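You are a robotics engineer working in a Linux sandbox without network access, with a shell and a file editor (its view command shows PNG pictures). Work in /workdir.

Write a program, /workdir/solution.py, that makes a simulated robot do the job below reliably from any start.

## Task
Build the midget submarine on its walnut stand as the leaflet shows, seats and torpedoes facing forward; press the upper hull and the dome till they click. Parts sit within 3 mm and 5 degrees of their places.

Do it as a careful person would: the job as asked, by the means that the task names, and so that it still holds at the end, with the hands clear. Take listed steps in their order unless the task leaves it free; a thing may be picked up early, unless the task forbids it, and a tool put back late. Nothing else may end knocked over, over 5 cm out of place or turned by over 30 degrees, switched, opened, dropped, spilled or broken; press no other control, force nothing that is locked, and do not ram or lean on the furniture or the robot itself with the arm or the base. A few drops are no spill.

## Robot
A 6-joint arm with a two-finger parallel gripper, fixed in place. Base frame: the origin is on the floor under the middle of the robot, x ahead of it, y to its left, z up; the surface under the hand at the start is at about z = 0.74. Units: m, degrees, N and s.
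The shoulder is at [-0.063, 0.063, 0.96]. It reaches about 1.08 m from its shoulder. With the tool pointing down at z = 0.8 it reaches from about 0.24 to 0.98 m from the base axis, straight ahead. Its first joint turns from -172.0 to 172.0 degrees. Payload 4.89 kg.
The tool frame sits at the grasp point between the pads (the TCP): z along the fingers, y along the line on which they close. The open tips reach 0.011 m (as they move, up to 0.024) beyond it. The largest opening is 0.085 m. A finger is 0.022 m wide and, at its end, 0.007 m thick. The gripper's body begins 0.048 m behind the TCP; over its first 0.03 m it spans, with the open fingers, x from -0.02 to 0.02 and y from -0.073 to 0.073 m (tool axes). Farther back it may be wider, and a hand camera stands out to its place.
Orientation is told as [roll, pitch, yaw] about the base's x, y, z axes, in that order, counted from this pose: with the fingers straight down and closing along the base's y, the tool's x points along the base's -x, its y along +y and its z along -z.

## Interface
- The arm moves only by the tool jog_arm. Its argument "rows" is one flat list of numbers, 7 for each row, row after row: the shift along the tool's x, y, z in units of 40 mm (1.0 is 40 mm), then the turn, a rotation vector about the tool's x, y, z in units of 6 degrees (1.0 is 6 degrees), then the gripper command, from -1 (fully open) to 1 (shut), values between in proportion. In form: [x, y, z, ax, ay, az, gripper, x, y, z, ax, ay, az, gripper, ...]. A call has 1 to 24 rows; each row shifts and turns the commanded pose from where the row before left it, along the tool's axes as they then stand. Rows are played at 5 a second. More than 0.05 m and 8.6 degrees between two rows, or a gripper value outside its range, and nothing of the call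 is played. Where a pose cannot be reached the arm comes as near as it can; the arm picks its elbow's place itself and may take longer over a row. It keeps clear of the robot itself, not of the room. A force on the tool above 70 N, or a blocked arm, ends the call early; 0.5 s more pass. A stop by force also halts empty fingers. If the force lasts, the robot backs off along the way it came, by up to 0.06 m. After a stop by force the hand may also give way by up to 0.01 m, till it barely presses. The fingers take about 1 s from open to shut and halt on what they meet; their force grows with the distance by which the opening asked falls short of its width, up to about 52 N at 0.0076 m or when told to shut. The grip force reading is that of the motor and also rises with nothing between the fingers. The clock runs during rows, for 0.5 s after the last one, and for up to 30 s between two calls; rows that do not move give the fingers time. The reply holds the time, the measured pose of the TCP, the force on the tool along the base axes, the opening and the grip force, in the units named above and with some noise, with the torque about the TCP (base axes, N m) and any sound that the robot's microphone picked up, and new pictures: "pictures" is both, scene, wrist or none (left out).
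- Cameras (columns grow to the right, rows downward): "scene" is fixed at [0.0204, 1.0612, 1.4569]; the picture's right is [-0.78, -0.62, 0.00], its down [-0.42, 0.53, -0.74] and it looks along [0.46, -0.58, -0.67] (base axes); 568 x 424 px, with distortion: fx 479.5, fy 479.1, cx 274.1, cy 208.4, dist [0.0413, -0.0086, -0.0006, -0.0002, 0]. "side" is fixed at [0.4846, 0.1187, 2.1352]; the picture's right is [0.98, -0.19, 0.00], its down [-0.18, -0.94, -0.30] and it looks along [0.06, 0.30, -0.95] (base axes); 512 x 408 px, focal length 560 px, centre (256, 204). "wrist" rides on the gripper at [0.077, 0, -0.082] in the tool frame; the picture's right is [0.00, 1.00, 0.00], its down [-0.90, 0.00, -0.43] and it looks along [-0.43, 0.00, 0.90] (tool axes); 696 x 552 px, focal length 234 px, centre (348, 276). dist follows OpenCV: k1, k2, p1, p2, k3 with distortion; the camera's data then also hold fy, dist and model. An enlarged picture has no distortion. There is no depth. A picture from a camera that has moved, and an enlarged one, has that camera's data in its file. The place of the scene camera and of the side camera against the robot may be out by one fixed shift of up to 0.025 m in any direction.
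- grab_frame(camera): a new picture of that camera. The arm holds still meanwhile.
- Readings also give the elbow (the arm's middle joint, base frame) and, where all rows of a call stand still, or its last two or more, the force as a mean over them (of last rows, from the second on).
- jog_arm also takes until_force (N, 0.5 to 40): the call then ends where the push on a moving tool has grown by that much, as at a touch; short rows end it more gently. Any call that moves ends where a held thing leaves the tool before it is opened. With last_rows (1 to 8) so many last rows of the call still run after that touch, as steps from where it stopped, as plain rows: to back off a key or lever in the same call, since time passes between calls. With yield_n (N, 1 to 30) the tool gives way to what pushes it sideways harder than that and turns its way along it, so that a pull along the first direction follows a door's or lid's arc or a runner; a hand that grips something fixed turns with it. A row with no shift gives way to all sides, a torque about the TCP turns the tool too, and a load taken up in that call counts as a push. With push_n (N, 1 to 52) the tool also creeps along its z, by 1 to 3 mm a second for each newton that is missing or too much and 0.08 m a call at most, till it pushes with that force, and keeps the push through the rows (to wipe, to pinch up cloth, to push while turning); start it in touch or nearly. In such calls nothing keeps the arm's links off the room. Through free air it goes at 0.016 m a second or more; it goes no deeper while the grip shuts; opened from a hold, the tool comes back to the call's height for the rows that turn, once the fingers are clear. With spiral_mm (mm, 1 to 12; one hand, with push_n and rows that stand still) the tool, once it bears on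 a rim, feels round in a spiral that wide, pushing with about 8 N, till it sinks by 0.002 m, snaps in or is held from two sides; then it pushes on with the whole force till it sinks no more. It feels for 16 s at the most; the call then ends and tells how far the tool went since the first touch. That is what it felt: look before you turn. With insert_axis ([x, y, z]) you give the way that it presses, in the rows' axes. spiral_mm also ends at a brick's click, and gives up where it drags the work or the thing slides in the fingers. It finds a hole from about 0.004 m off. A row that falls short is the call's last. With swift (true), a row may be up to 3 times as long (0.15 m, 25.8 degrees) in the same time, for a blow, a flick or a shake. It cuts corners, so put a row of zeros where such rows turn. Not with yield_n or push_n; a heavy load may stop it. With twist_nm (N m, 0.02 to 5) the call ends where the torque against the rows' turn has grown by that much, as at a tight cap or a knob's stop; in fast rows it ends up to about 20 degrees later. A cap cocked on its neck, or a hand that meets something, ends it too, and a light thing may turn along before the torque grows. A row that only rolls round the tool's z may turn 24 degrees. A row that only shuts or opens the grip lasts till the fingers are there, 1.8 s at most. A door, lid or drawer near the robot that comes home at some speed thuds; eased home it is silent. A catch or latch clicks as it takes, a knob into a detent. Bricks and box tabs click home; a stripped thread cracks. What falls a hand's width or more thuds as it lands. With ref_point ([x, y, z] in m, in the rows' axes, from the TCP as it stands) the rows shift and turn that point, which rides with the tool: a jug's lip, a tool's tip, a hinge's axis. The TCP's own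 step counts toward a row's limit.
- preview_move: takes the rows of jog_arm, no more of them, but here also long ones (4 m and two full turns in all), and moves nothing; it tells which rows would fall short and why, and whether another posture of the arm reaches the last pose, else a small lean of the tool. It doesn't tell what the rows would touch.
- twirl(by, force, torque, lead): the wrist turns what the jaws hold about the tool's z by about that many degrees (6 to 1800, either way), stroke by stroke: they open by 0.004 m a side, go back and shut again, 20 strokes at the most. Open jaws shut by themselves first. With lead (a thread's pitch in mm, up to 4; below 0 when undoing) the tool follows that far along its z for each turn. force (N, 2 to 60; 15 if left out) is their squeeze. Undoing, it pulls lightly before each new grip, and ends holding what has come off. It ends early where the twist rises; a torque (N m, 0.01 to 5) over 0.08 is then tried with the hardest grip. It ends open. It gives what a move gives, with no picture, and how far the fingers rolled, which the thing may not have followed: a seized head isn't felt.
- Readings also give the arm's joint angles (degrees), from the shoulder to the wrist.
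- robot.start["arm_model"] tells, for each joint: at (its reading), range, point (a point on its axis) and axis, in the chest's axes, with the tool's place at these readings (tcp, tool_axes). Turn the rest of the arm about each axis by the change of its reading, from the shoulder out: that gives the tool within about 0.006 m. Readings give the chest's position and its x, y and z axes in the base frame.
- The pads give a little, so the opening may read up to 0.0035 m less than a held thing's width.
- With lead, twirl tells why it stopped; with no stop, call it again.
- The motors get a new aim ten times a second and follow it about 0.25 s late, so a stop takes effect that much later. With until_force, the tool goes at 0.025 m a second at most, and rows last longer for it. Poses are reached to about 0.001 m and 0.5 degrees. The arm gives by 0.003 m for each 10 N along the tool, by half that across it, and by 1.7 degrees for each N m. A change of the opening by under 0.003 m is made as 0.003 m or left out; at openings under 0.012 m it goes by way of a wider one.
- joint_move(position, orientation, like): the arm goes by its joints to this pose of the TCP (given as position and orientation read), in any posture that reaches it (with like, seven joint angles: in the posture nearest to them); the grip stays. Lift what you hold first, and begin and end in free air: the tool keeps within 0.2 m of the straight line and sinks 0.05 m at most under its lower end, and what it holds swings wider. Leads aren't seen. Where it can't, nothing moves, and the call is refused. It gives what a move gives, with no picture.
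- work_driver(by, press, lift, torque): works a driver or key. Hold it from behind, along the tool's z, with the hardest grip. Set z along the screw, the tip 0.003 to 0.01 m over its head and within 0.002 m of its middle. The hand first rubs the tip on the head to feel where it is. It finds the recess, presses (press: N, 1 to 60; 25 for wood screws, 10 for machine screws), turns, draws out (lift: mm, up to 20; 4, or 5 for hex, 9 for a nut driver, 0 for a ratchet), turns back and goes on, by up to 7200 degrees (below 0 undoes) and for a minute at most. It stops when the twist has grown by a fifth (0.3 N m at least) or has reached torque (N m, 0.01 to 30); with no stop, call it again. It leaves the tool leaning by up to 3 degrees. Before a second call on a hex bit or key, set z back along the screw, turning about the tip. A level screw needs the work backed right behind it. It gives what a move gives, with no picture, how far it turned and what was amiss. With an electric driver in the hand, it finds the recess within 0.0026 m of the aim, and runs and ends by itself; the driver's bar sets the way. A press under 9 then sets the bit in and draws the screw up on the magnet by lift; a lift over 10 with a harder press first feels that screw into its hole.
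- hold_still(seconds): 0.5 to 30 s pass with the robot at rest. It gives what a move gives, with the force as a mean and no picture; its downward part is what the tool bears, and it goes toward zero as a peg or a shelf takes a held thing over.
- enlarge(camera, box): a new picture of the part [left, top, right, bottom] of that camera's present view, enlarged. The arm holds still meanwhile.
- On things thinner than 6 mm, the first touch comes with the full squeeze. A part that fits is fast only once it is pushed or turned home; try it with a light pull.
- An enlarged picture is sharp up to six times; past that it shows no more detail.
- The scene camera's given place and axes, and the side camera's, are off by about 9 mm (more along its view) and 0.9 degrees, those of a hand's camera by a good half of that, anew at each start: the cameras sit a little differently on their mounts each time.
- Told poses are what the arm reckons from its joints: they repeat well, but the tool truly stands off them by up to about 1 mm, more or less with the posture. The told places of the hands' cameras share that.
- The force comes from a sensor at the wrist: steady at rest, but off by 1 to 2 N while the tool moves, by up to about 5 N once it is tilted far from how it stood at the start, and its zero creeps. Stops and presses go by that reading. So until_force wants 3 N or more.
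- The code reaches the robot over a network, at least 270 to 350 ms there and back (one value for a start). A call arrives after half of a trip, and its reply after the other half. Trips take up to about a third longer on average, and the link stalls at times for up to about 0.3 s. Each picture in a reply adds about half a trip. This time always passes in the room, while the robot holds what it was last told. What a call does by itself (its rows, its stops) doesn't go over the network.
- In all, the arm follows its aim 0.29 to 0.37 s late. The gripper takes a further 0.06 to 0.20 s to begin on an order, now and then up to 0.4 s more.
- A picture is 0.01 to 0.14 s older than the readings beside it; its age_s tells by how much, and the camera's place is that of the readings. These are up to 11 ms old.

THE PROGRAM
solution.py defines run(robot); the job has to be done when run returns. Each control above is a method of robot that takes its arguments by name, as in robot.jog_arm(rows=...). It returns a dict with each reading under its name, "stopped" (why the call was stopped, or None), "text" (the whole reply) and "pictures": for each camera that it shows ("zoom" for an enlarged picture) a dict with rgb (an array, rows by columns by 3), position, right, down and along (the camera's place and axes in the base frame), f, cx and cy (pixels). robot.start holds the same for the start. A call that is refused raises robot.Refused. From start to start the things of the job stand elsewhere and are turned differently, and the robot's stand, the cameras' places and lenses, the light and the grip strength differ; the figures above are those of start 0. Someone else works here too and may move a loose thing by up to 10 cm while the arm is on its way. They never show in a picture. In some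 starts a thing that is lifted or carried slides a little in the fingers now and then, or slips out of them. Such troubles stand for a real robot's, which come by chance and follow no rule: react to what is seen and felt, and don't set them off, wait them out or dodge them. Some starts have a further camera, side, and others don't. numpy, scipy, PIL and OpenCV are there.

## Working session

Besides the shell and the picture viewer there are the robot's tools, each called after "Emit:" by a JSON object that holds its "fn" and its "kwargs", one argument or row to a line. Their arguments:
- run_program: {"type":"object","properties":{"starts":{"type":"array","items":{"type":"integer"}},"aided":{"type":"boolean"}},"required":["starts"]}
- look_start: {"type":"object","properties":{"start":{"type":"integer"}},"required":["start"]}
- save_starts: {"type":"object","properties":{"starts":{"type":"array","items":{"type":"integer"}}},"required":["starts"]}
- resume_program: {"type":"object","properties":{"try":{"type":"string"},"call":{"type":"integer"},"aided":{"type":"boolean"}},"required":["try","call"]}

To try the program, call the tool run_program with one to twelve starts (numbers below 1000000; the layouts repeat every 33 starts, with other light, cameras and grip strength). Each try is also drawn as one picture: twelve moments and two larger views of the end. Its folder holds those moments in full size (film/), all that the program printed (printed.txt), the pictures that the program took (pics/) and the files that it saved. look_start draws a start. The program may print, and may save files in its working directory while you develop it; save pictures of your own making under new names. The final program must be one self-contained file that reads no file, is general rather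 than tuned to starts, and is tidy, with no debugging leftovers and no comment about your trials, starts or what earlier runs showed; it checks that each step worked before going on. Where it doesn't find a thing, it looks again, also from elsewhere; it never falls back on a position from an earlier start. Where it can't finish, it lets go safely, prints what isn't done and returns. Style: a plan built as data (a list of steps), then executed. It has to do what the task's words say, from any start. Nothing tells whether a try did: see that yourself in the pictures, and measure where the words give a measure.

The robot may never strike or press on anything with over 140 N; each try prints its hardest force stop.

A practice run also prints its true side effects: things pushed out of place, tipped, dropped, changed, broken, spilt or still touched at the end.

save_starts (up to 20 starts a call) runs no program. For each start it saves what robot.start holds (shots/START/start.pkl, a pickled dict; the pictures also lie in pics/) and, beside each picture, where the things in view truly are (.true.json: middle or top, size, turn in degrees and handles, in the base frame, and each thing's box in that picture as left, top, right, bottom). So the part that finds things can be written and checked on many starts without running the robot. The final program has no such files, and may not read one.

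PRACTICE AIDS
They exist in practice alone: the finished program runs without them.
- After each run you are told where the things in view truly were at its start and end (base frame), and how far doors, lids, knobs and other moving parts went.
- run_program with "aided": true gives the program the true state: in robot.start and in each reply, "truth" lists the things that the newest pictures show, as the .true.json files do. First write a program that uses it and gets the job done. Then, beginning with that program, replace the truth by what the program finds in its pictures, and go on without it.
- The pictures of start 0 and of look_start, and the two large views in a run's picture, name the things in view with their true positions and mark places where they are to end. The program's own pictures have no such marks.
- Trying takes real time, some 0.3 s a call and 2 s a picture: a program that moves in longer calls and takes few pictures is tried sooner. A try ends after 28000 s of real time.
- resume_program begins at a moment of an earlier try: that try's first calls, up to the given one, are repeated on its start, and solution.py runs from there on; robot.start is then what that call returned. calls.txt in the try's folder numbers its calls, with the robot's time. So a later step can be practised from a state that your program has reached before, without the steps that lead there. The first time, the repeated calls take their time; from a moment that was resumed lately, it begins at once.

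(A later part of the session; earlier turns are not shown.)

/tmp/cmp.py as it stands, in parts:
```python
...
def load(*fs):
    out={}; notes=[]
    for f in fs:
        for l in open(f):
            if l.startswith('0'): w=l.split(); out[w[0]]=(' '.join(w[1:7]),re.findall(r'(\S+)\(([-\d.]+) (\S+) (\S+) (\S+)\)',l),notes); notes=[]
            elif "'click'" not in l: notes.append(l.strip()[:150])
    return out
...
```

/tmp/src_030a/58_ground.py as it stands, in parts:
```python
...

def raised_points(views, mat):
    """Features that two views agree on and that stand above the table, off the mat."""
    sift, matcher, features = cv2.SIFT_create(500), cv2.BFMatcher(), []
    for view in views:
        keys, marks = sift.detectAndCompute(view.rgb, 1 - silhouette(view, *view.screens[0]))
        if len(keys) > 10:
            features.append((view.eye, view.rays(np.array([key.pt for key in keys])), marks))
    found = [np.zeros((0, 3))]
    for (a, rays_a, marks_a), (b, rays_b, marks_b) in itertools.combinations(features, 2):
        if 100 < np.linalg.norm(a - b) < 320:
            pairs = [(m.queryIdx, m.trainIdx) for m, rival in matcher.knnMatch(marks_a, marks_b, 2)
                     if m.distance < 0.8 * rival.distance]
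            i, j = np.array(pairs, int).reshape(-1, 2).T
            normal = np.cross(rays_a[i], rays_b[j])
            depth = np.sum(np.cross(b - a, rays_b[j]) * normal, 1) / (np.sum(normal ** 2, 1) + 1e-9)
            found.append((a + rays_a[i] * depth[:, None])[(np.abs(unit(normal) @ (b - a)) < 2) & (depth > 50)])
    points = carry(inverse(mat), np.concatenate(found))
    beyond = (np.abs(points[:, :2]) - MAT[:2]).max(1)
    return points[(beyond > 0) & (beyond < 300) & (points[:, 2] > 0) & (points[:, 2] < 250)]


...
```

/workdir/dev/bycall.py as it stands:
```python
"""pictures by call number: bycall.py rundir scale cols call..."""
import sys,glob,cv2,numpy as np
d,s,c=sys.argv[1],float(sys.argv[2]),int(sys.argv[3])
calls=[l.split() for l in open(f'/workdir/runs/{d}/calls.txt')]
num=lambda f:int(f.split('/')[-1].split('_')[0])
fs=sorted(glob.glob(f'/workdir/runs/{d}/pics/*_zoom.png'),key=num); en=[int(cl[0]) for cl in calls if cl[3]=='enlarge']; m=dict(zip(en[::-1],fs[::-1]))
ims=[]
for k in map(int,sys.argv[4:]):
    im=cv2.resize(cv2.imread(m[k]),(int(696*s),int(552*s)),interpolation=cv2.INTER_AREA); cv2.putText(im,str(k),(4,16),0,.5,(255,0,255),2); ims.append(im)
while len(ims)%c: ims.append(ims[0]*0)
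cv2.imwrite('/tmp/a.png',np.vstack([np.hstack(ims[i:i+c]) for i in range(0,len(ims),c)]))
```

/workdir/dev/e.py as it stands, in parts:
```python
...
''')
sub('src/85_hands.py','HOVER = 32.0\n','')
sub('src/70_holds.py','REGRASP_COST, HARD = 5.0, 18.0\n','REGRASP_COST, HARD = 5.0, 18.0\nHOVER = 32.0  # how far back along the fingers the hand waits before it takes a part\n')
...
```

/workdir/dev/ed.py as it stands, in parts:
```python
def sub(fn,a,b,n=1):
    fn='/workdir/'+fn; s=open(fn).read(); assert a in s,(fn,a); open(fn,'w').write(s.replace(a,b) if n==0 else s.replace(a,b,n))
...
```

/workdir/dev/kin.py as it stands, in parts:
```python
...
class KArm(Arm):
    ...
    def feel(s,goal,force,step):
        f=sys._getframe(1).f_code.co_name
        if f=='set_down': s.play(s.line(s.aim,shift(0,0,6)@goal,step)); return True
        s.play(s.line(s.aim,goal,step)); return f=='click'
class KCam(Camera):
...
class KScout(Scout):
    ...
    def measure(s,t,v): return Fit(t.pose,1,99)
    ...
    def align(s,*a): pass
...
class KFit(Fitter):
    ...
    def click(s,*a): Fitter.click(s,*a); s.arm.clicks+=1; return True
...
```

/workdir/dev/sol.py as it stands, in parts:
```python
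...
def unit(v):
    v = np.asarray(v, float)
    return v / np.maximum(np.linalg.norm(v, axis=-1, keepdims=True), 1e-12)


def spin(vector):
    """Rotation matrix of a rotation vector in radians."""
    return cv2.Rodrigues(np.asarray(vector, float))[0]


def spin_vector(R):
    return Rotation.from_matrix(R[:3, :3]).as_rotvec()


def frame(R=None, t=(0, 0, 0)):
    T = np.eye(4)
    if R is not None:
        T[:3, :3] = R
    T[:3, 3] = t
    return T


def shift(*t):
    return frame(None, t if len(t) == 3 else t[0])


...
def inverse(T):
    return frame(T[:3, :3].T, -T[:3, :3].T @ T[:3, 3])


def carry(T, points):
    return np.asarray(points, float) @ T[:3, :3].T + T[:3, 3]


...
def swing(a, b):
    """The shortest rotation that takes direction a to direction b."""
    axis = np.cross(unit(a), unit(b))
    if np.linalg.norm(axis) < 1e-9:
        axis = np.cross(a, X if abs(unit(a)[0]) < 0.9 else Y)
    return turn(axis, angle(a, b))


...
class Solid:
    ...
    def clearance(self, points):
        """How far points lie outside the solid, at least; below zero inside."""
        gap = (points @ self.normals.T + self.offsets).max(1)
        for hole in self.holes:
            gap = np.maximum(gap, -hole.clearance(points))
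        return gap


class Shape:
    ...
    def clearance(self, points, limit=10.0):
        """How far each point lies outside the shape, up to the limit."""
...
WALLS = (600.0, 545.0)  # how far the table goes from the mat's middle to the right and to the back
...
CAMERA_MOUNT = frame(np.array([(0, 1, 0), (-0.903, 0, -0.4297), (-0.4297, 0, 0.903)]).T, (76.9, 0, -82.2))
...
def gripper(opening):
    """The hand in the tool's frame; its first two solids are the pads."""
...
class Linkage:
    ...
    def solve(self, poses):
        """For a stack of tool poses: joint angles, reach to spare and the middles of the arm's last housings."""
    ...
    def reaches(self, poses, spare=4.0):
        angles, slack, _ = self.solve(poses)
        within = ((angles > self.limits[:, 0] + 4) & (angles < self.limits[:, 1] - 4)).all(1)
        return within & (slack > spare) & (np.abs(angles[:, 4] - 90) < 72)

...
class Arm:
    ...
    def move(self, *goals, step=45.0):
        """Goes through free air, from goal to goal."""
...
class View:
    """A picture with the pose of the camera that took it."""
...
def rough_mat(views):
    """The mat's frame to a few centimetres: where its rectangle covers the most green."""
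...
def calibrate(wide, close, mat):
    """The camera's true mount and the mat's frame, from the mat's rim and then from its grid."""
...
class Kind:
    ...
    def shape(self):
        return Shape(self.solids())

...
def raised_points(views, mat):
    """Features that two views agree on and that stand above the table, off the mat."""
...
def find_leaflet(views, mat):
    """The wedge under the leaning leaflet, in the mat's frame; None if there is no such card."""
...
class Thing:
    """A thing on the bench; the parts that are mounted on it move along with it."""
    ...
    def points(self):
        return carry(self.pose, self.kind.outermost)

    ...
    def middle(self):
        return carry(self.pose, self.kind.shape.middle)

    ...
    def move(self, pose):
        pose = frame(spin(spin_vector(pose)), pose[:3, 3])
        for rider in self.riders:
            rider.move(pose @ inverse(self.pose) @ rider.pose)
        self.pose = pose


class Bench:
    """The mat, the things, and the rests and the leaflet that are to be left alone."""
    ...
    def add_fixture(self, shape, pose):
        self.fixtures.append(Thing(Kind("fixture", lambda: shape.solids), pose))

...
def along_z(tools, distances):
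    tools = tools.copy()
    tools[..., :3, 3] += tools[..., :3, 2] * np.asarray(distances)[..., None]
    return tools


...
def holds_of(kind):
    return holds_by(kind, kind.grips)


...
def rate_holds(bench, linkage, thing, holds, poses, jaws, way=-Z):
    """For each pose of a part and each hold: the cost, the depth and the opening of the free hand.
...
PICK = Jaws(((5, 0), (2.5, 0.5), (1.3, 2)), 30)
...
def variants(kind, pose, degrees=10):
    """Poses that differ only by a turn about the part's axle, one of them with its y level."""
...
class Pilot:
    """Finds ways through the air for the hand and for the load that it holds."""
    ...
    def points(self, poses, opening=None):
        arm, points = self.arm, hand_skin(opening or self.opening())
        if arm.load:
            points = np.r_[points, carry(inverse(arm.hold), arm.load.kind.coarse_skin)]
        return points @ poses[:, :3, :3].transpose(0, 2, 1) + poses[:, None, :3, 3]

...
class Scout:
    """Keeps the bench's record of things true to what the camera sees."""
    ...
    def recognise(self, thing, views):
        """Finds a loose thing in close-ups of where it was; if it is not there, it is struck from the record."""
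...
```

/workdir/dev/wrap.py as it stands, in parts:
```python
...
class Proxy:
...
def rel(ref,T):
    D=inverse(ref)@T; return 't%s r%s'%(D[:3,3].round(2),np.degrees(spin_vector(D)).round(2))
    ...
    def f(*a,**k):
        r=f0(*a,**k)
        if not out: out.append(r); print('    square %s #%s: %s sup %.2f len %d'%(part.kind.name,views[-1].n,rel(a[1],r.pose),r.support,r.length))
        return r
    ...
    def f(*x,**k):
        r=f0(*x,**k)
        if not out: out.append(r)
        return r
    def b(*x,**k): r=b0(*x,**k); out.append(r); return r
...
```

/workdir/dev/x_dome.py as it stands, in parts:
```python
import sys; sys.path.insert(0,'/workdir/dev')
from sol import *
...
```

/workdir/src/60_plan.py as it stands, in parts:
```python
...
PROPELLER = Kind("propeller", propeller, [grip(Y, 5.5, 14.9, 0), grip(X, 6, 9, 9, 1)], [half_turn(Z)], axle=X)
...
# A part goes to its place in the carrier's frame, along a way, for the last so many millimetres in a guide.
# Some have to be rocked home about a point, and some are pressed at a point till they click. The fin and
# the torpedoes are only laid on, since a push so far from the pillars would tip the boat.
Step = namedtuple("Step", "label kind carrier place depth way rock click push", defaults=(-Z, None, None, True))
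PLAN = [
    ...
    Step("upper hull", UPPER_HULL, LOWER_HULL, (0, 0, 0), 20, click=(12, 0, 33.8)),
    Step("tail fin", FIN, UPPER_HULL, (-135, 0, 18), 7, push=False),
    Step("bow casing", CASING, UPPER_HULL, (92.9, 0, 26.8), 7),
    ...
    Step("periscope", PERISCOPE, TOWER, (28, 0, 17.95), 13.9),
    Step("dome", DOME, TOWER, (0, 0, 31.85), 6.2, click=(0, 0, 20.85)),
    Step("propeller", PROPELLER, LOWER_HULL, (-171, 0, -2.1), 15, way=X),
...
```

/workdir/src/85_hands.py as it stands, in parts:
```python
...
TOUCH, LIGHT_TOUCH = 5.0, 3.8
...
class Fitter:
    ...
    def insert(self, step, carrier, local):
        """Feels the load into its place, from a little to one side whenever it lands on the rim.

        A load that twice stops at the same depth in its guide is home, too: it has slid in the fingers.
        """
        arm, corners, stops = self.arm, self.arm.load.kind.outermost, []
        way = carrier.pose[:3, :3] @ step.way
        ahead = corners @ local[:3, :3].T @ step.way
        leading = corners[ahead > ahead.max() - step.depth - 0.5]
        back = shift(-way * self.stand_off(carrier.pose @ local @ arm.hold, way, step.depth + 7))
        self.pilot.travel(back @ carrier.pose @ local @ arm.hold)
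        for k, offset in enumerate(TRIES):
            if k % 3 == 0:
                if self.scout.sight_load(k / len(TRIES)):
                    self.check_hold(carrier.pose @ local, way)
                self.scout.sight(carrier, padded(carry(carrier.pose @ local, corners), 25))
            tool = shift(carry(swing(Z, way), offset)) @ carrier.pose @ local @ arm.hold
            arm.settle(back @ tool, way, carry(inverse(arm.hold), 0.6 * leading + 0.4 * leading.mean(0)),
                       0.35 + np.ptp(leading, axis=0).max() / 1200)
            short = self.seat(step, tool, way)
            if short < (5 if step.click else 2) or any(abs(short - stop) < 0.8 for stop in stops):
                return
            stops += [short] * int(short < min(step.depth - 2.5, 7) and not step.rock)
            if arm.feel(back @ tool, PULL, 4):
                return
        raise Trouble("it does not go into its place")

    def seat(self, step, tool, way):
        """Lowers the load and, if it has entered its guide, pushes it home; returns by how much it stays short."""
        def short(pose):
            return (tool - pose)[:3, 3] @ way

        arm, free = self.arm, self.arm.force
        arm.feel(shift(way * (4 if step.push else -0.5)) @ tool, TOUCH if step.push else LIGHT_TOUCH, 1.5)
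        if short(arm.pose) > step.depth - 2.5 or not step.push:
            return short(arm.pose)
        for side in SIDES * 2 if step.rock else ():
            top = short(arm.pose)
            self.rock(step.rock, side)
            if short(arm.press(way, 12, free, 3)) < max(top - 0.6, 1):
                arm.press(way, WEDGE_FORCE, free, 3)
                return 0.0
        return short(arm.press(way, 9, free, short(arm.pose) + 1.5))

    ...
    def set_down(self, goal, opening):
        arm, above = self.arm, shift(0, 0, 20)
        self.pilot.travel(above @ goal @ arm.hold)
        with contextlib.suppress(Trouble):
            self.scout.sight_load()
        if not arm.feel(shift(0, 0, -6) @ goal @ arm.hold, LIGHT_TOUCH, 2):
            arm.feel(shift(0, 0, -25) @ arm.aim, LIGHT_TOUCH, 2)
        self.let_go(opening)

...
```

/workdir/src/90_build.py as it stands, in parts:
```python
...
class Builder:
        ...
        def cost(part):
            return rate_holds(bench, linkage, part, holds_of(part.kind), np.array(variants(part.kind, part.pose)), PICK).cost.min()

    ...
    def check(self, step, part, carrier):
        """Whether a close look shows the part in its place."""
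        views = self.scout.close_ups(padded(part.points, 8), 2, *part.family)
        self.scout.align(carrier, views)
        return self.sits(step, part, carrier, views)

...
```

```bash
cd /workdir; cat > /tmp/e2.py <<'EOF'
import sys; sys.path.insert(0,'/workdir/dev')
from ed import *
sub('src/60_plan.py','''# Some have to be rocked home about a point, and some are pressed at a point till they click. The fin and
# the torpedoes are only laid on, since a push so far from the pillars would tip the boat.
Step = namedtuple("Step", "label kind carrier place depth way rock click push", defaults=(-Z, None, None, True))''',
'''# Some have to be rocked home about a point, and some are pressed at a point till they click. Some are not
# pushed home but let go a gap short of it: a push on the fin or a torpedo would tip the boat, and a dome that
# clicks while it is held jerks the tower up.
Step = namedtuple("Step", "label kind carrier place depth way rock click gap", defaults=(-Z, None, None, 0))''')
sub('src/60_plan.py','push=False','gap=0.5',0)
sub('src/60_plan.py','6.2, click=(0, 0, 20.85))','6.2, click=(0, 0, 20.85), gap=2.8)')
sub('src/85_hands.py','''        arm.feel(shift(way * (4 if step.push else -0.5)) @ tool, TOUCH if step.push else LIGHT_TOUCH, 1.5)
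        if short(arm.pose) > step.depth - 2.5 or not step.push:''','''        arm.feel(shift(way * (-step.gap or 4)) @ tool, LIGHT_TOUCH if step.gap else TOUCH, 1.5)
        if short(arm.pose) > step.depth - 2.5 or step.gap:''')
sub('src/90_build.py','''        self.scout.align(carrier, views)
''','''        with contextlib.suppress(Trouble):
            self.scout.align(carrier, views)
''')
EOF
python /tmp/e2.py; grep -n "push" src/*.py | grep -v "#" | head; ./build.sh; cat > dev/t30.py <<'EOF'
"""bench from truth of a saved start; plan the carry of one part"""
from kin import *
import json
def bench_of(n):
    st=pickle.load(open(f'/workdir/shots/{n}/start.pkl','rb'))
    class R: start=st; n=0
    arm=KArm(R); mat=rough_mat([View(p) for p in st['pictures'].values()]); return arm,Bench(mat)
if __name__=='__main__':
    arm,bench=bench_of(32); L=arm.linkage; print('shoulder',L.shoulder,L.upper,L.fore,L.wrist,L.hand,L.side,'mat',bench.mat[:3,3],'walls',WALLS)
    for sgn in (1,-1):
        pose=swing(X*sgn,Z); t=Thing(PROPELLER,pose); t.pose=shift(np.array([953,453,740])-np.r_[t.middle[:2],t.points[:,2].min()])@pose; bench.things=[t]
        print('mat coords',carry(inverse(bench.mat),t.middle).round(),'r',np.linalg.norm((t.middle-L.shoulder)[:2]),PROPELLER.shape.low,PROPELLER.shape.high)
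        holds=holds_of(PROPELLER); src=np.array(variants(PROPELLER,t.pose)); r=rate_holds(bench,L,t,holds,src,PICK); print('cost',r.cost.min())
        tools=(src[:,None]@holds.frames).reshape(-1,4,4); H=np.tile(np.arange(len(holds.most)),len(src)); tilt=np.degrees(np.arccos(-tools[:,2,2])); deep=along_z(tools,holds.most[H])
        _,slack,hs=L.solve(deep); a=L.reaches(deep,2)&(tilt<80); b=a&L.reaches(along_z(tools,holds.least[H]-30),2); c=b&L.reaches(shift(0,0,30)@deep,2)
        cl=bench.clearance(hs,80,t).min(1)
        print(a.sum(),b.sum(),c.sum(),(c&(cl>72)).sum())
        for k in np.flatnonzero(c)[np.argsort(-cl[c])][:12]: print('  tilt %.0f slack %.1f clear %.0f'%(tilt[k],slack[k],cl[k]),'w',holds.width[H[k]],'least/most %.1f %.1f'%(holds.least[H[k]],holds.most[H[k]]),'cost',holds.cost[H[k]],'x_z %.2f'%tools[k,2,0])
EOF
cd dev; OMP_NUM_THREADS=1 python t30.py
```

```text
src/30_arm.py:163:        Returns the pose at the hardest push.
src/85_hands.py:94:        """Lowers the load and, if it has entered its guide, pushes it home; returns by how much it stays short."""
src/85_hands.py:140:        """Brings a boat that heels over back onto an even keel, by a push on its higher cradle or torpedo."""
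shoulder [ 59.8   0.  959.9] 424.96539917759105 392.03463973386704 100.02521 242.04929 134.01379 mat [600. 500. 750.] walls (600.0, 545.0)
mat coords [283. 216.  -4.] r 1001.5064852510942 [ -6.  -14.9 -14.9] [ 6.  14.9 14.9]
cost 1.5289003490022024
418 418 418 242
  tilt 30 slack 27.1 clear 80 w 29.8 least/most -25.8 -18.0 cost 0.0 x_z 0.50
  tilt 30 slack 49.8 clear 80 w 29.8 least/most -23.9 -18.0 cost 2.0 x_z -0.50
  tilt 45 slack 75.7 clear 80 w 29.8 least/most -25.1 -18.9 cost 0.0 x_z 0.71
  tilt 45 slack 80.3 clear 80 w 29.8 least/most -22.7 -17.5 cost 2.0 x_z 0.71
  tilt 45 slack 71.4 clear 80 w 29.8 least/most -25.8 -20.6 cost 2.0 x_z 0.71
  tilt 45 slack 75.7 clear 80 w 29.8 least/most -25.1 -18.9 cost 0.0 x_z -0.71
  tilt 45 slack 71.4 clear 80 w 29.8 least/most -25.8 -20.6 cost 2.0 x_z -0.71
  tilt 45 slack 57.9 clear 80 w 29.8 least/most -22.7 -17.5 cost 2.0 x_z 0.71
  tilt 45 slack 50.5 clear 80 w 29.8 least/most -25.8 -20.6 cost 2.0 x_z 0.71
  tilt 45 slack 54.1 clear 80 w 29.8 least/most -25.1 -18.9 cost 0.0 x_z -0.71
  tilt 45 slack 50.5 clear 80 w 29.8 least/most -25.8 -20.6 cost 2.0 x_z -0.71
  tilt 45 slack 57.9 clear 80 w 29.8 least/most -22.7 -17.5 cost 2.0 x_z -0.71
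mat coords [283. 216.  -4.] r 1001.5064852510942 [ -6.  -14.9 -14.9] [ 6.  14.9 14.9]
cost 1.5289003490022004
418 418 418 242
  tilt 30 slack 21.6 clear 80 w 29.8 least/most -26.7 -20.9 cost 2.0 x_z -0.50
  tilt 30 slack 33.8 clear 80 w 29.8 least/most -23.9 -18.0 cost 2.0 x_z -0.50
  tilt 30 slack 27.1 clear 80 w 29.8 least/most -25.8 -18.0 cost 0.0 x_z 0.50
  tilt 30 slack 33.8 clear 80 w 29.8 least/most -23.9 -18.0 cost 2.0 x_z 0.50
  tilt 30 slack 21.6 clear 80 w 29.8 least/most -26.7 -20.9 cost 2.0 x_z 0.50
  tilt 45 slack 54.1 clear 80 w 29.8 least/most -25.1 -18.9 cost 0.0 x_z -0.71
  tilt 45 slack 50.5 clear 80 w 29.8 least/most -25.8 -20.6 cost 2.0 x_z -0.71
  tilt 45 slack 57.9 clear 80 w 29.8 least/most -22.7 -17.5 cost 2.0 x_z -0.71
  tilt 45 slack 54.1 clear 80 w 29.8 least/most -25.1 -18.9 cost 0.0 x_z 0.71
  tilt 45 slack 57.9 clear 80 w 29.8 least/most -22.7 -17.5 cost 2.0 x_z 0.71
  tilt 45 slack 50.5 clear 80 w 29.8 least/most -25.8 -20.6 cost 2.0 x_z 0.71
  tilt 30 slack 27.1 clear 80 w 29.8 least/most -25.8 -18.0 cost 0.0 x_z -0.50
```

Emit:
{"fn": "save_starts", "kwargs": {
  "starts": [5015]
}}

```text
shots/5015: start.pkl, pics/000_scene.true.json, pics/000_wrist.true.json, pics/000_side.true.json
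```

```bash
cd /workdir/dev; sed -i 's/bench_of(32)/bench_of(int(sys.argv[1]))/' t30.py; OMP_NUM_THREADS=1 python t30.py 5015 | head -16; python - <<'EOF'
import pickle,numpy as np,glob
print([(n,np.round(pickle.load(open(f'/workdir/shots/{n}/start.pkl','rb'))['chest position'],3).tolist()) for n in list(range(33))+[5015]])
EOF
sed -n 30,69p ../src/58_ground.py; grep -n "def ground_level" -A6 ../src/*.py
```

```text
shoulder [ 60.1   0.1 960. ] 424.94175026102494 391.98970322461054 100.01243999999998 242.0280599999999 133.96864 mat [580. 510. 750.] walls (600.0, 545.0)
mat coords [304. 223.  -4.] r 1001.1936975430878 [ -6.  -14.9 -14.9] [ 6.  14.9 14.9]
cost 1.5287598858234945
418 418 418 242
  tilt 30 slack 27.3 clear 80 w 29.8 least/most -25.8 -18.0 cost 0.0 x_z 0.50
  tilt 30 slack 50.0 clear 80 w 29.8 least/most -23.9 -18.0 cost 2.0 x_z -0.50
  tilt 45 slack 75.9 clear 80 w 29.8 least/most -25.1 -18.9 cost 0.0 x_z 0.71
  tilt 45 slack 80.5 clear 80 w 29.8 least/most -22.7 -17.5 cost 2.0 x_z 0.71
  tilt 45 slack 71.6 clear 80 w 29.8 least/most -25.8 -20.6 cost 2.0 x_z 0.71
  tilt 45 slack 75.9 clear 80 w 29.8 least/most -25.1 -18.9 cost 0.0 x_z -0.71
  tilt 45 slack 71.6 clear 80 w 29.8 least/most -25.8 -20.6 cost 2.0 x_z -0.71
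  tilt 45 slack 58.1 clear 80 w 29.8 least/most -22.7 -17.5 cost 2.0 x_z 0.71
  tilt 45 slack 50.7 clear 80 w 29.8 least/most -25.8 -20.6 cost 2.0 x_z 0.71
  tilt 45 slack 54.3 clear 80 w 29.8 least/most -25.1 -18.9 cost 0.0 x_z -0.71
  tilt 45 slack 50.7 clear 80 w 29.8 least/most -25.8 -20.6 cost 2.0 x_z -0.71
  tilt 45 slack 58.1 clear 80 w 29.8 least/most -22.7 -17.5 cost 2.0 x_z -0.71
[(0, [0.0, 0.0, 0.96]), (1, [-0.0, -0.0, 0.96]), (2, [-0.0, 0.0, 0.96]), (3, [0.0, -0.0, 0.96]), (4, [-0.0, 0.0, 0.96]), (5, [-0.0, 0.0, 0.96]), (6, [-0.0, 0.0, 0.96]), (7, [0.0, -0.0, 0.96]), (8, [-0.0, 0.0, 0.96]), (9, [0.0, -0.0, 0.96]), (10, [-0.0, -0.0, 0.96]), (11, [0.0, 0.0, 0.96]), (12, [-0.0, 0.0, 0.96]), (13, [0.0, 0.0, 0.96]), (14, [-0.0, 0.0, 0.96]), (15, [0.0, 0.0, 0.96]), (16, [0.0, 0.0, 0.96]), (17, [-0.0, -0.0, 0.96]), (18, [0.0, 0.0, 0.96]), (19, [0.0, -0.0, 0.96]), (20, [0.0, 0.0, 0.96]), (21, [0.0, -0.0, 0.96]), (22, [0.0, 0.0, 0.96]), (23, [-0.0, 0.0, 0.96]), (24, [-0.0, -0.0, 0.96]), (25, [-0.0, 0.0, 0.96]), (26, [0.0, 0.0, 0.96]), (27, [0.0, -0.0, 0.96]), (28, [-0.0, -0.0, 0.96]), (29, [0.0, -0.0, 0.96]), (30, [-0.0, 0.0, 0.96]), (31, [0.0, -0.0, 0.96]), (32, [-0.0, -0.0, 0.96]), (5015, [0.0, 0.0, 0.96])]
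        a, b, c = points[RANDOM.choice(len(points), 3, replace=False)]
        normal = unit(np.cross(b - a, c - a))
        if 0.2 < abs(normal[2]) < 0.95:
            best = max(best, points[np.abs((points - a) @ normal) < 2.5], key=len)
    if len(best) < 30:
        return None
    normal = np.linalg.svd(best - best.mean(0), full_matrices=False)[2][2]
    normal *= np.sign(normal[2])
    side = unit(np.cross(Z, normal))
    slope = np.cross(normal, side)
    foot = best.mean(0) - slope * (best[:, 2].mean() + MAT[2]) / slope[2]
    ends = np.percentile((best - foot) @ side, (0.5, 99.5)) + (-35, 35)
    card = np.array([foot + side * end + slope * rise for end in ends for rise in (0, 340)])
    return Shape([Solid(np.r_[card, card * (1, 1, 0) - Z * (MAT[2] + 1)], "table")])


def paint_votes(evidence, points, paint):
    """In how many views each point has the colour of a paint."""
    return sum(evidence_table()[PAINT_INDEX[paint]][item.at(points)] > 0 for item in evidence)


def mat_cells(mat, pitch):
    return carry(mat, np.stack(np.meshgrid(*[np.arange(pitch / 2 - half, half, pitch) for half in MAT[:2]], [0]), -1)[:, :, 0])


def find_rests(evidence, mat):
    """The wooden rests on the mat, each as a block over its foot."""
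    def wooden(points):
        wood = paint_votes(evidence, points, "wood")
        return (wood >= 2) & (wood > 3 * paint_votes(evidence, points, "mat"))

    cells = mat_cells(mat, 2.0)
    feet = cv2.morphologyEx(wooden(cells + Z).astype(np.uint8), cv2.MORPH_OPEN, np.ones((2, 2)))
    count, labels = cv2.connectedComponents(cv2.dilate(feet, np.ones((5, 5))))
    rests = []
    for foot in (cells[(labels == k) & (feet > 0)] for k in range(1, count)):
        if len(foot) >= 8:
            height = 5 + 3 * sum(wooden(foot + Z * level).mean() > 0.25 for level in (5, 8, 11))
            rests.append(Shape([Solid((foot[:, None] + box(1, 1, (0, height))).reshape(-1, 3), "wood")]))
    return rests
../src/55_search.py:100:def ground_level(mat, points):
../src/55_search.py-101-    """The height of the mat or of the table under each point."""
../src/55_search.py-102-    on_mat = (np.abs(carry(inverse(mat), points)[..., :2]) < MAT[:2]).all(-1)
../src/55_search.py-103-    return mat[2, 3] - MAT[2] * ~on_mat
../src/55_search.py-104-
../src/55_search.py-105-
../src/55_search.py-106-class Kind:
```

```bash
cd /workdir; sed -n 1,135p src/40_camera.py; awk '{print $1,$2,$4}' runs/039_start5015/calls.txt | awk '$1<70 || ($2>1900 && $2<2200)' | awk '{printf "%s:%s%s ", $1, int($2), ($3=="enlarge"?"E":"")}'
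```

```text
# ---------------------------------------------------------------- the camera

TABLE_HEIGHT = 740.0


def colour_cast(rgb):
    """The logarithmic tint of a picture's brightest surfaces, which are taken to be white."""
    colours = np.log(cv2.blur(rgb, (5, 5))[::4, ::4].reshape(-1, 3) + 6.0)
    colours = colours[colours.max(1) < np.log(256)]
    white = np.median(colours[colours.sum(1) >= np.percentile(colours.sum(1), 88)], axis=0)
    return (white - white.mean()).astype(np.float32)


class View:
    """A picture with the pose of the camera that took it."""

    def __init__(self, picture, cast=None):
        self.rgb, self.f = picture["rgb"], picture["f"]
        self.cast = colour_cast(self.rgb) if cast is None else cast
        self.centre = np.array([picture["cx"], picture["cy"]]) - 0.5
        self.size = np.array(self.rgb.shape[1::-1])
        self.pose = frame(np.array([picture["right"], picture["down"], picture["along"]]).T,
                          1000 * np.array(picture["position"]))
        self.tool, self.screens = None, []

    @property
    def eye(self):
        return self.pose[:3, 3]

    def project(self, points):
        local = (points - self.eye) @ self.pose[:3, :3]
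        return local[..., :2] / np.maximum(local[..., 2:], 1.0) * self.f + self.centre

    def shows(self, pixels, margin=1):
        return ((pixels >= margin) & (pixels <= self.size - 1 - margin)).all(-1)

    def rays(self, pixels):
        slopes = (pixels - self.centre) / self.f
        return unit(np.concatenate([slopes, np.ones_like(slopes[..., :1])], -1) @ self.pose[:3, :3].T)

    def on_level(self, pixels, height):
        rays = self.rays(pixels)
        return self.eye + rays * ((height - self.eye[2]) / np.minimum(rays[..., 2:], -1e-3))

    @property
    def tones(self):
        """Logarithmic colours with the cast taken out. In glare, a full channel is as strong as any other."""
        rgb = cv2.GaussianBlur(self.rgb.astype(np.float32), (0, 0), 0.9)
        tones = np.log(rgb + 6) - self.cast
        glare = (rgb.max(2) > 249) & (rgb.min(2) > 170)
        tones[glare] = np.where(rgb[glare] > 246, tones[glare].max(1, keepdims=True), tones[glare])
        return tones

    @cached_property
    def shades(self):
        """Colours on a scale where the grain is about even."""
        return cv2.GaussianBlur(np.sqrt(self.rgb + np.float32(4)), (0, 0), 0.8)

    @property
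    def greenness(self):
        """One where the picture has the hue of the cutting mat, else zero."""
        red, green, blue = np.moveaxis(self.tones, 2, 0)
        return ((green - red > 0.1) & (green - blue > 0.02) & (blue - red > 0.03)).astype(np.float32)

    @property
    def whiteness(self):
        """One where the picture has the colour of the table, else zero."""
        red, blue, light = cv2.split(self.colours)
        return ((np.abs(red) < 0.06) & (np.abs(blue) < 0.06) & (light > 0.1)).astype(np.float32)

    @property
    def colours(self):
        """Red and blue against green, and the brightness against that of the mat, all logarithmic."""
        red, green, blue = np.moveaxis(self.tones, 2, 0)
        light, mat = (red + green + blue) / 3, self.greenness > 0
        level = np.percentile(light[mat], 60) if mat.mean() > 0.04 else np.percentile(light, 80) - 0.65
        return np.dstack([red - green, blue - green, light - level])


def sample(image, pixels):
    """An image's values at any array of pixel places."""
    flat = pixels.reshape(-1, 2).astype(np.float32)
    padded = np.zeros((len(flat) // 1024 + 1, 1024, 2), np.float32)
    padded.reshape(-1, 2)[:len(flat)] = flat
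    values = cv2.remap(image, padded, None, cv2.INTER_LINEAR, borderMode=cv2.BORDER_REPLICATE)
    return values.reshape(-1, *image.shape[2:])[:len(flat)].reshape(*pixels.shape[:-1], *image.shape[2:])


class Camera:
    """The wrist camera."""

    def __init__(self, arm):
        self.arm, self.mount = arm, CAMERA_MOUNT
        self.lens = View(arm.robot.start["pictures"]["wrist"])

    def stance(self, target, heading, slant, distance, rise=20.0):
        """The tool pose that shows a target from a heading, this far above the picture's middle."""
        bearing = turn(Z, heading)
        sight = carry(bearing @ turn(Y, -slant), -Z)
        lean = angle(CAMERA_MOUNT[:3, 2], Z)
        pose = bearing @ turn(Y, lean - slant - rise) @ frame(DOWN)
        pose[:3, 3] = target - sight * distance - pose[:3, :3] @ self.mount[:3, 3]
        return pose

    def shoot(self, corner=(0, 0), zoom=1.0):
        """A picture of a part of the present view, enlarged."""
        size = np.round(self.lens.size / zoom)
        corner = np.clip(np.round(corner), 0, self.lens.size - size)
        reply = self.arm.robot.enlarge(camera="wrist", box=[int(v) for v in (*corner, *(corner + size))])
        view = View(reply["pictures"]["zoom"], self.lens.cast)
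        view.pose, view.tool = self.arm.pose @ self.mount, self.arm.pose
        view.screens = [(gripper(round(self.arm.opening)), self.arm.pose)]
        if self.arm.load:
            view.screens.append((self.arm.load.kind.shape, self.arm.load_pose))
        return view

    def frame_up(self, points, most=6.0):
        """A picture enlarged as far as still shows these points."""
        self.lens.pose = self.arm.pose @ self.mount
        pixels = np.clip(self.lens.project(points), 0, self.lens.size)
        zoom = np.clip((self.lens.size / (np.ptp(pixels, axis=0) + 8)).min(), 1, most)
        return self.shoot((pixels.min(0) + pixels.max(0) - self.lens.size / zoom) / 2, zoom)


def rough_mat(views):
    """The mat's frame to a few centimetres: where its rectangle covers the most green."""
    height, cell = TABLE_HEIGHT + MAT[2], 10.0
    ground = np.stack(np.meshgrid(np.arange(-600, 1400, cell), np.arange(-1300, 1300, cell), [height]), -1)[:, :, 0]
    votes = np.zeros(ground.shape[:2], np.float32)
    for view in views:
        pixels = view.project(ground)
        votes += view.shows(pixels) * (sample(view.greenness, pixels) - 0.1)
    offsets = np.stack(np.meshgrid(*[np.arange(-430, 431, cell)] * 2, [0]), -1)[:, :, 0]
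1:3 2:3E 3:4E 4:8 5:8E 6:9E 7:11 8:12E 9:12E 10:16 11:17E 12:17E 13:20 14:21E 15:21E 16:24 17:25E 18:25E 19:29 20:30E 21:30E 22:34 23:34E 24:35E 25:45 26:45E 27:46E 28:48 29:49E 30:49E 31:52 32:52E 33:53E 34:55 35:56E 36:56E 37:59 38:59E 39:60E 40:62 41:63E 42:63E 43:66 44:66E 45:67E 46:69 47:70E 48:70E 49:73 50:73E 51:74E 52:77 53:77E 54:77E 55:111 56:111E 57:116 58:116E 59:122 60:124 61:124E 62:127 63:128E 64:133 65:134E 66:138 67:139E 68:145 69:145E 800:1902 801:1902E 802:1903E 803:1905 804:1906E 805:1906E 806:1909 807:1909E 808:1910E 809:1919 810:1921 811:1921E 812:1927 813:1928 814:1929E 815:1935 816:1939 817:1939E 818:1942 819:1942E 820:1947 821:1947E 822:1952 823:1952E 824:1955 825:1956E 826:1965 827:1965E 828:1969 829:1970E 830:1976 831:1977E 832:1981 833:1981E 834:1988 835:1989 836:1989E 837:1992 838:1993E 839:1993E 840:1996 841:1996E 842:1997E 843:1999 844:2000E 845:2000E 846:2003 847:2003E 848:2004E 849:2006 850:2007E 851:2007E 852:2011 853:2011E 854:2012E 855:2014 856:2015E 857:2015E 858:2018 859:2018E 860:2019E 861:2022 862:2022E 863:2023E 864:2033 865:2035 866:2035E 867:2041 868:2043 869:2043E 870:2049 871:2053 872:2054E 873:2056 874:2056E 875:2061 876:2062E 877:2066 878:2066E 879:2070 880:2070E 881:2080 882:2080E 883:2084 884:2084E 885:2090 886:2091E 887:2095 888:2096E 889:2102 890:2103 891:2103E 892:2108 893:2108E 894:2109E 895:2112 896:2112E 897:2113E 898:2115 899:2115E 900:2116E 901:2118 902:2119E 903:2119E 904:2122 905:2122E 906:2123E 907:2126 908:2126E 909:2127E 910:2129 911:2130E 912:2130E 913:2133 914:2133E 915:2134E 916:2136 917:2137E 918:2138E 919:2140 920:2141E 921:2141E 922:2150 923:2151E 924:2157 925:2158 926:2158E 927:2165 928:2168 929:2169E 930:2171 931:2172E 932:2177 933:2177E 934:2181 935:2182E 936:2185 937:2185E 938:2195 939:2196E 
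```

```bash
cd /workdir/dev; cat > replay.py <<'EOF'
"""views of a standalone run, by call number"""
from kin import *
import json
class Replay:
    def __init__(s,run,shot):
        s.d=f'/workdir/runs/{run}'; calls=[l.split() for l in open(s.d+'/calls.txt')]
        num=lambda f:int(f.split('/')[-1].split('_')[0])
        fs=sorted(glob.glob(s.d+'/pics/*_zoom.png'),key=num); s.en=[int(c[0]) for c in calls if c[3]=='enlarge']; s.m=dict(zip(s.en[::-1],fs[::-1]))
        st=pickle.load(open(f'/workdir/shots/{shot}/start.pkl','rb'))
        class R: start=st; n=0
        s.arm=KArm(R); s.cam=KCam(s.arm); s.st=st
        s.mount0=inverse(s.arm.pose)@s.cam.lens.pose
        wide,close=[s.view(k) for k in s.en[0:16:2]],[s.view(k) for k in s.en[1:16:2]]
        s.cam.mount,s.mat=calibrate(wide,close,rough_mat([View(p) for p in st['pictures'].values()]))
    def view(s,k,opening=85):
        p=json.load(open(s.m[k][:-3]+'json')); p['rgb']=cv2.imread(s.m[k])[...,::-1].copy(); v=View(p,s.cam.lens.cast)
        v.tool=frame(spin(spin_vector(v.pose)),v.pose[:3,3])@inverse(s.mount0); v.pose=v.tool@s.cam.mount; v.screens=[(gripper(opening),v.tool)]; v.n=k; return v
    def views(s,a,b): return [s.view(k) for k in s.en if a<=k<=b]
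EOF
cat > t31.py <<'EOF'
from replay import *
r=Replay('039_start5015',5015); print(r.mat[:3,3],rel(CAMERA_MOUNT,r.cam.mount)); bench=Bench(r.mat)
leaf=find_leaflet(r.views(26,54),r.mat); print('leaflet',leaf.corners.round()); bench.leaflet=leaf; bench.add_fixture(leaf,r.mat)
print('prop in mat',carry(inverse(r.mat),(953,453,746)))
pickle.dump((r.mat,r.cam.mount),open('/tmp/m.pkl','wb'))
pose=swing(X,Z); t=Thing(PROPELLER,pose); t.pose=shift(np.array([953,453,740])-np.r_[t.middle[:2],t.points[:,2].min()])@pose; bench.things=[t]
sc=Scout(r.cam,Pilot(r.arm,bench)); L=r.arm.linkage
def cost(): return rate_holds(bench,L,t,holds_of(PROPELLER),np.array(variants(PROPELLER,t.pose)),PICK).cost.min()
print('cost',cost())
views=r.views(819,825); f=sc.recognise(t,views); t.move(f.pose); t.move(sc.measure(t,views).pose); print(t.middle,t.pose[:3,0],f.support,'cost',cost())
EOF
OMP_NUM_THREADS=1 python t31.py; cd ..; python dev/bycall.py 039_start5015 0.4 4 817 819 821 823 825 827 829 831
```

```text
[591.12 506.63 750.73] t[  1.77   2.25 -12.56] r[-0.45 -0.79  0.62]
leaflet [[-271.  239.  -10.]
 [-261.  429.  272.]
 [ 329.  208.  -10.]
 [ 339.  397.  272.]
 [-271.  239.  -11.]
 [-261.  429.  -11.]
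 [ 329.  208.  -11.]
 [ 339.  397.  -11.]]
prop in mat [293.84 217.92  -4.73]
cost inf
    measure propeller #825: t[-0.87  1.31  0.84] r[-0.22 -0.72 -0.5 ] sup 0.74 len 45
[945.73 453.18 750.69] [-0.06  0.1  -0.99] 0.7401728424222834 cost inf
```

View /tmp/a.png

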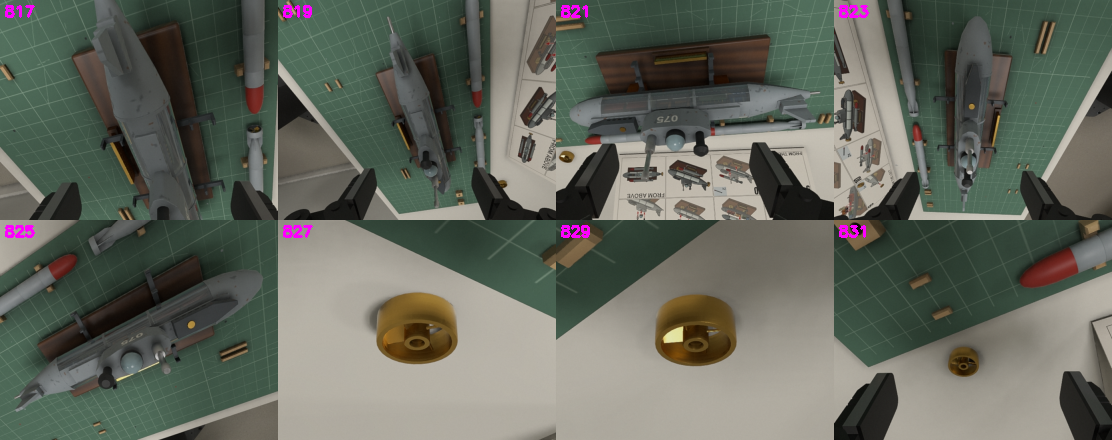

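```bash
cd /workdir/dev; cat > t32.py <<'EOF'
from replay import *
import matplotlib
EOF
cat > t32.py <<'EOF'
from replay import *
out={}
for run in sys.argv[1:]:
    n=int(run.split('start')[1]); r=Replay(run,n%33); V=r.views(26,54); P=raised_points(V,r.mat); out[run]=P
    leaf=find_leaflet(V,r.mat); c=leaf.corners; side=unit(c[2]-c[0]); nrm=unit(np.cross(side,c[1]-c[0])); on=P[np.abs((P-c[0])@nrm)<2.5]; x=np.sort(on[:,0])
    print(run,len(P),len(on),'foot',c[0].round(),c[2].round(),'x low',x[:5].round(),'high',x[-8:].round(),'z of high',on[np.argsort(on[:,0])[-8:],2].round(),'max gap %.0f'%np.diff(x).max(),flush=True)
pickle.dump(out,open('/tmp/raised_%s.pkl'%sys.argv[1],'wb'))
EOF
(OMP_NUM_THREADS=1 python t32.py 039_start5015 039_start5008 039_start5009 039_start5010 039_start5011 039_start5012 039_start5013 039_start5014 > /tmp/l1.txt 2>&1 & OMP_NUM_THREADS=1 python t32.py 033_start500{0,1,2,3,4,5,6,7} > /tmp/l2.txt 2>&1; wait); cat /tmp/l1.txt /tmp/l2.txt | tr -s ' ' | sed 's/\. / /g; s/\.\]/]/g'
```

```text
039_start5015 124 115 foot [-271 239 -10] [329 208 -10] x low [-236 -235 -235 -235 -234] high [126 129 135 142 150 293 293 296] z of high [31 30 22 31 28 5 5 5] max gap 143
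039_start5008 138 118 foot [-273 197 -10] [102 237 -10] x low [-239 -239 -236 -236 -234] high [-54 -54 -54 -35 -24 47 52 86] z of high [20 20 18 32 24 23 25 23] max gap 70
039_start5009 84 72 foot [-219 260 -10] [231 211 -10] x low [-184 -184 -175 -175 -171] high [191 191 192 192 196 196 198 199] z of high [32 32 30 30 36 36 34 28] max gap 100
039_start5010 135 93 foot [-316 232 -10] [121 191 -10] x low [-280 -280 -276 -270 -266] high [77 77 79 79 79 87 88 89] z of high [23 47 35 35 35 30 37 23] max gap 69
039_start5011 204 180 foot [-274 228 -10] [180 228 -10] x low [-239 -239 -238 -238 -235] high [139 141 143 144 144 145 145 147] z of high [31 26 38 35 35 36 24 29] max gap 19
039_start5012 81 66 foot [-225 255 -10] [228 201 -10] x low [-189 -189 -187 -183 -175] high [171 171 171 177 179 193 195 196] z of high [35 35 35 20 30 38 36 34] max gap 100
039_start5013 255 182 foot [-517 263 -10] [-56 255 -10] x low [-482 -481 -481 -481 -479] high [-100 -100 -100 -91 -91 -91 -91 -91] z of high [35 35 34 35 35 35 35 34] max gap 28
Traceback (most recent call last):
 File "/workdir/dev/t32.py", line 4, in <module>
 n=int(run.split('start')[1]); r=Replay(run,n%33); V=r.views(26,54); P=raised_points(V,r.mat); out[run]=P
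 ~~~~~~^^^^^^^^^^
 File "/workdir/dev/replay.py", line 14, in __init__
 s.cam.mount,s.mat=calibrate(wide,close,rough_mat([View(p) for p in st['pictures'].values()]))
 ~~~~~~~~~^^^^^^^^^^^^^^^^^^^^^^^^^^^^^^^^^^^^^^^^^^^^^^^^^^^^^^^^^^^^^^^^^^
 File "/workdir/dev/sol.py", line 853, in calibrate
 raise Trouble("the grid does not fit the pictures")
sol.Trouble: the grid does not fit the pictures
Traceback (most recent call last):
 File "/workdir/dev/t32.py", line 5, in <module>
 leaf=find_leaflet(V,r.mat); c=leaf.corners; side=unit(c[2]-c[0]); nrm=unit(np.cross(side,c[1]-c[0])); on=P[np.abs((P-c[0])@nrm)<2.5]; x=np.sort(on[:,0])
 ^^^^^^^^^^^^
AttributeError: 'NoneType' object has no attribute 'corners'
```

```bash
cd /workdir; cat > /tmp/e3.py <<'EOF'
import sys; sys.path.insert(0,'/workdir/dev')
from ed import *
sub('src/58_ground.py','''    ends = np.percentile((best - foot) @ side, (0.5, 99.5)) + (-35, 35)
''','''    along = (best - foot) @ side
    along = max((along[(along >= first) & (along < first + LEAFLET_PRINT)] for first in along), key=len)
    ends = (along.min() - 35, along.max() + 35)
''')
sub('src/58_ground.py','''def raised_points(''','''LEAFLET_PRINT = 400.0  # the width of what is printed on the leaflet


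def raised_points(''')
sub('src/85_hands.py','''        arm, corners, stops = self.arm, self.arm.load.kind.outermost, []
''','''        arm, corners, clicks, stops = self.arm, self.arm.load.kind.outermost, self.arm.clicks, []
''')
sub('src/85_hands.py','''            if short < (5 if step.click else 2) or any(abs(short - stop) < 0.8 for stop in stops):
                return
''','''            home = short < 5 or arm.clicks > clicks if step.click else short < 2
            if home or any(abs(short - stop) < 0.8 for stop in stops):
                return
''')
sub('src/85_hands.py','''            home = short < 5 or arm.clicks > clicks if step.click else short < 2
''','''            home = (short < 5 or arm.clicks > clicks) if step.click else short < 2
''')
EOF
python /tmp/e3.py; ./build.sh; cd dev; sed -i 's/views=r.views(819,825)/views=r.views(827,833)/' t31.py; (OMP_NUM_THREADS=1 python t31.py | tail -12 & OMP_NUM_THREADS=1 python kin.py 038_start6017; wait)
```

```text
leaflet [[-271.  239.  -10.]
 [-261.  429.  272.]
 [ 184.  215.  -10.]
 [ 194.  405.  272.]
 [-271.  239.  -11.]
 [-261.  429.  -11.]
 [ 184.  215.  -11.]
 [ 194.  405.  -11.]]
prop in mat [293.84 217.92  -4.73]
cost 1.9098947035006681
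    measure propeller #833: t[-0.    0.    0.01] r[ 0.7   0.02 -0.03] sup 0.81 len 258
[952.44 452.98 746.31] [0. 0. 1.] 0.8081631974013109 cost 1.7118722042994845
038_start6017 left 0 rows 831s cpu 65s battery*(13.9 44>44 w25/35) battery(5.0 44>45 w25/35) seat*(12.7 16>14 w25/35) seat(7.5 29>60 w21/31) seat*(8.9 18>45 w21/31)
```

```bash
cd /workdir; cp dev/sol.py solution.py && cp dev/sol.py dev/solution_v042.py && python -c "import solution"
```

```text
(no output)
```

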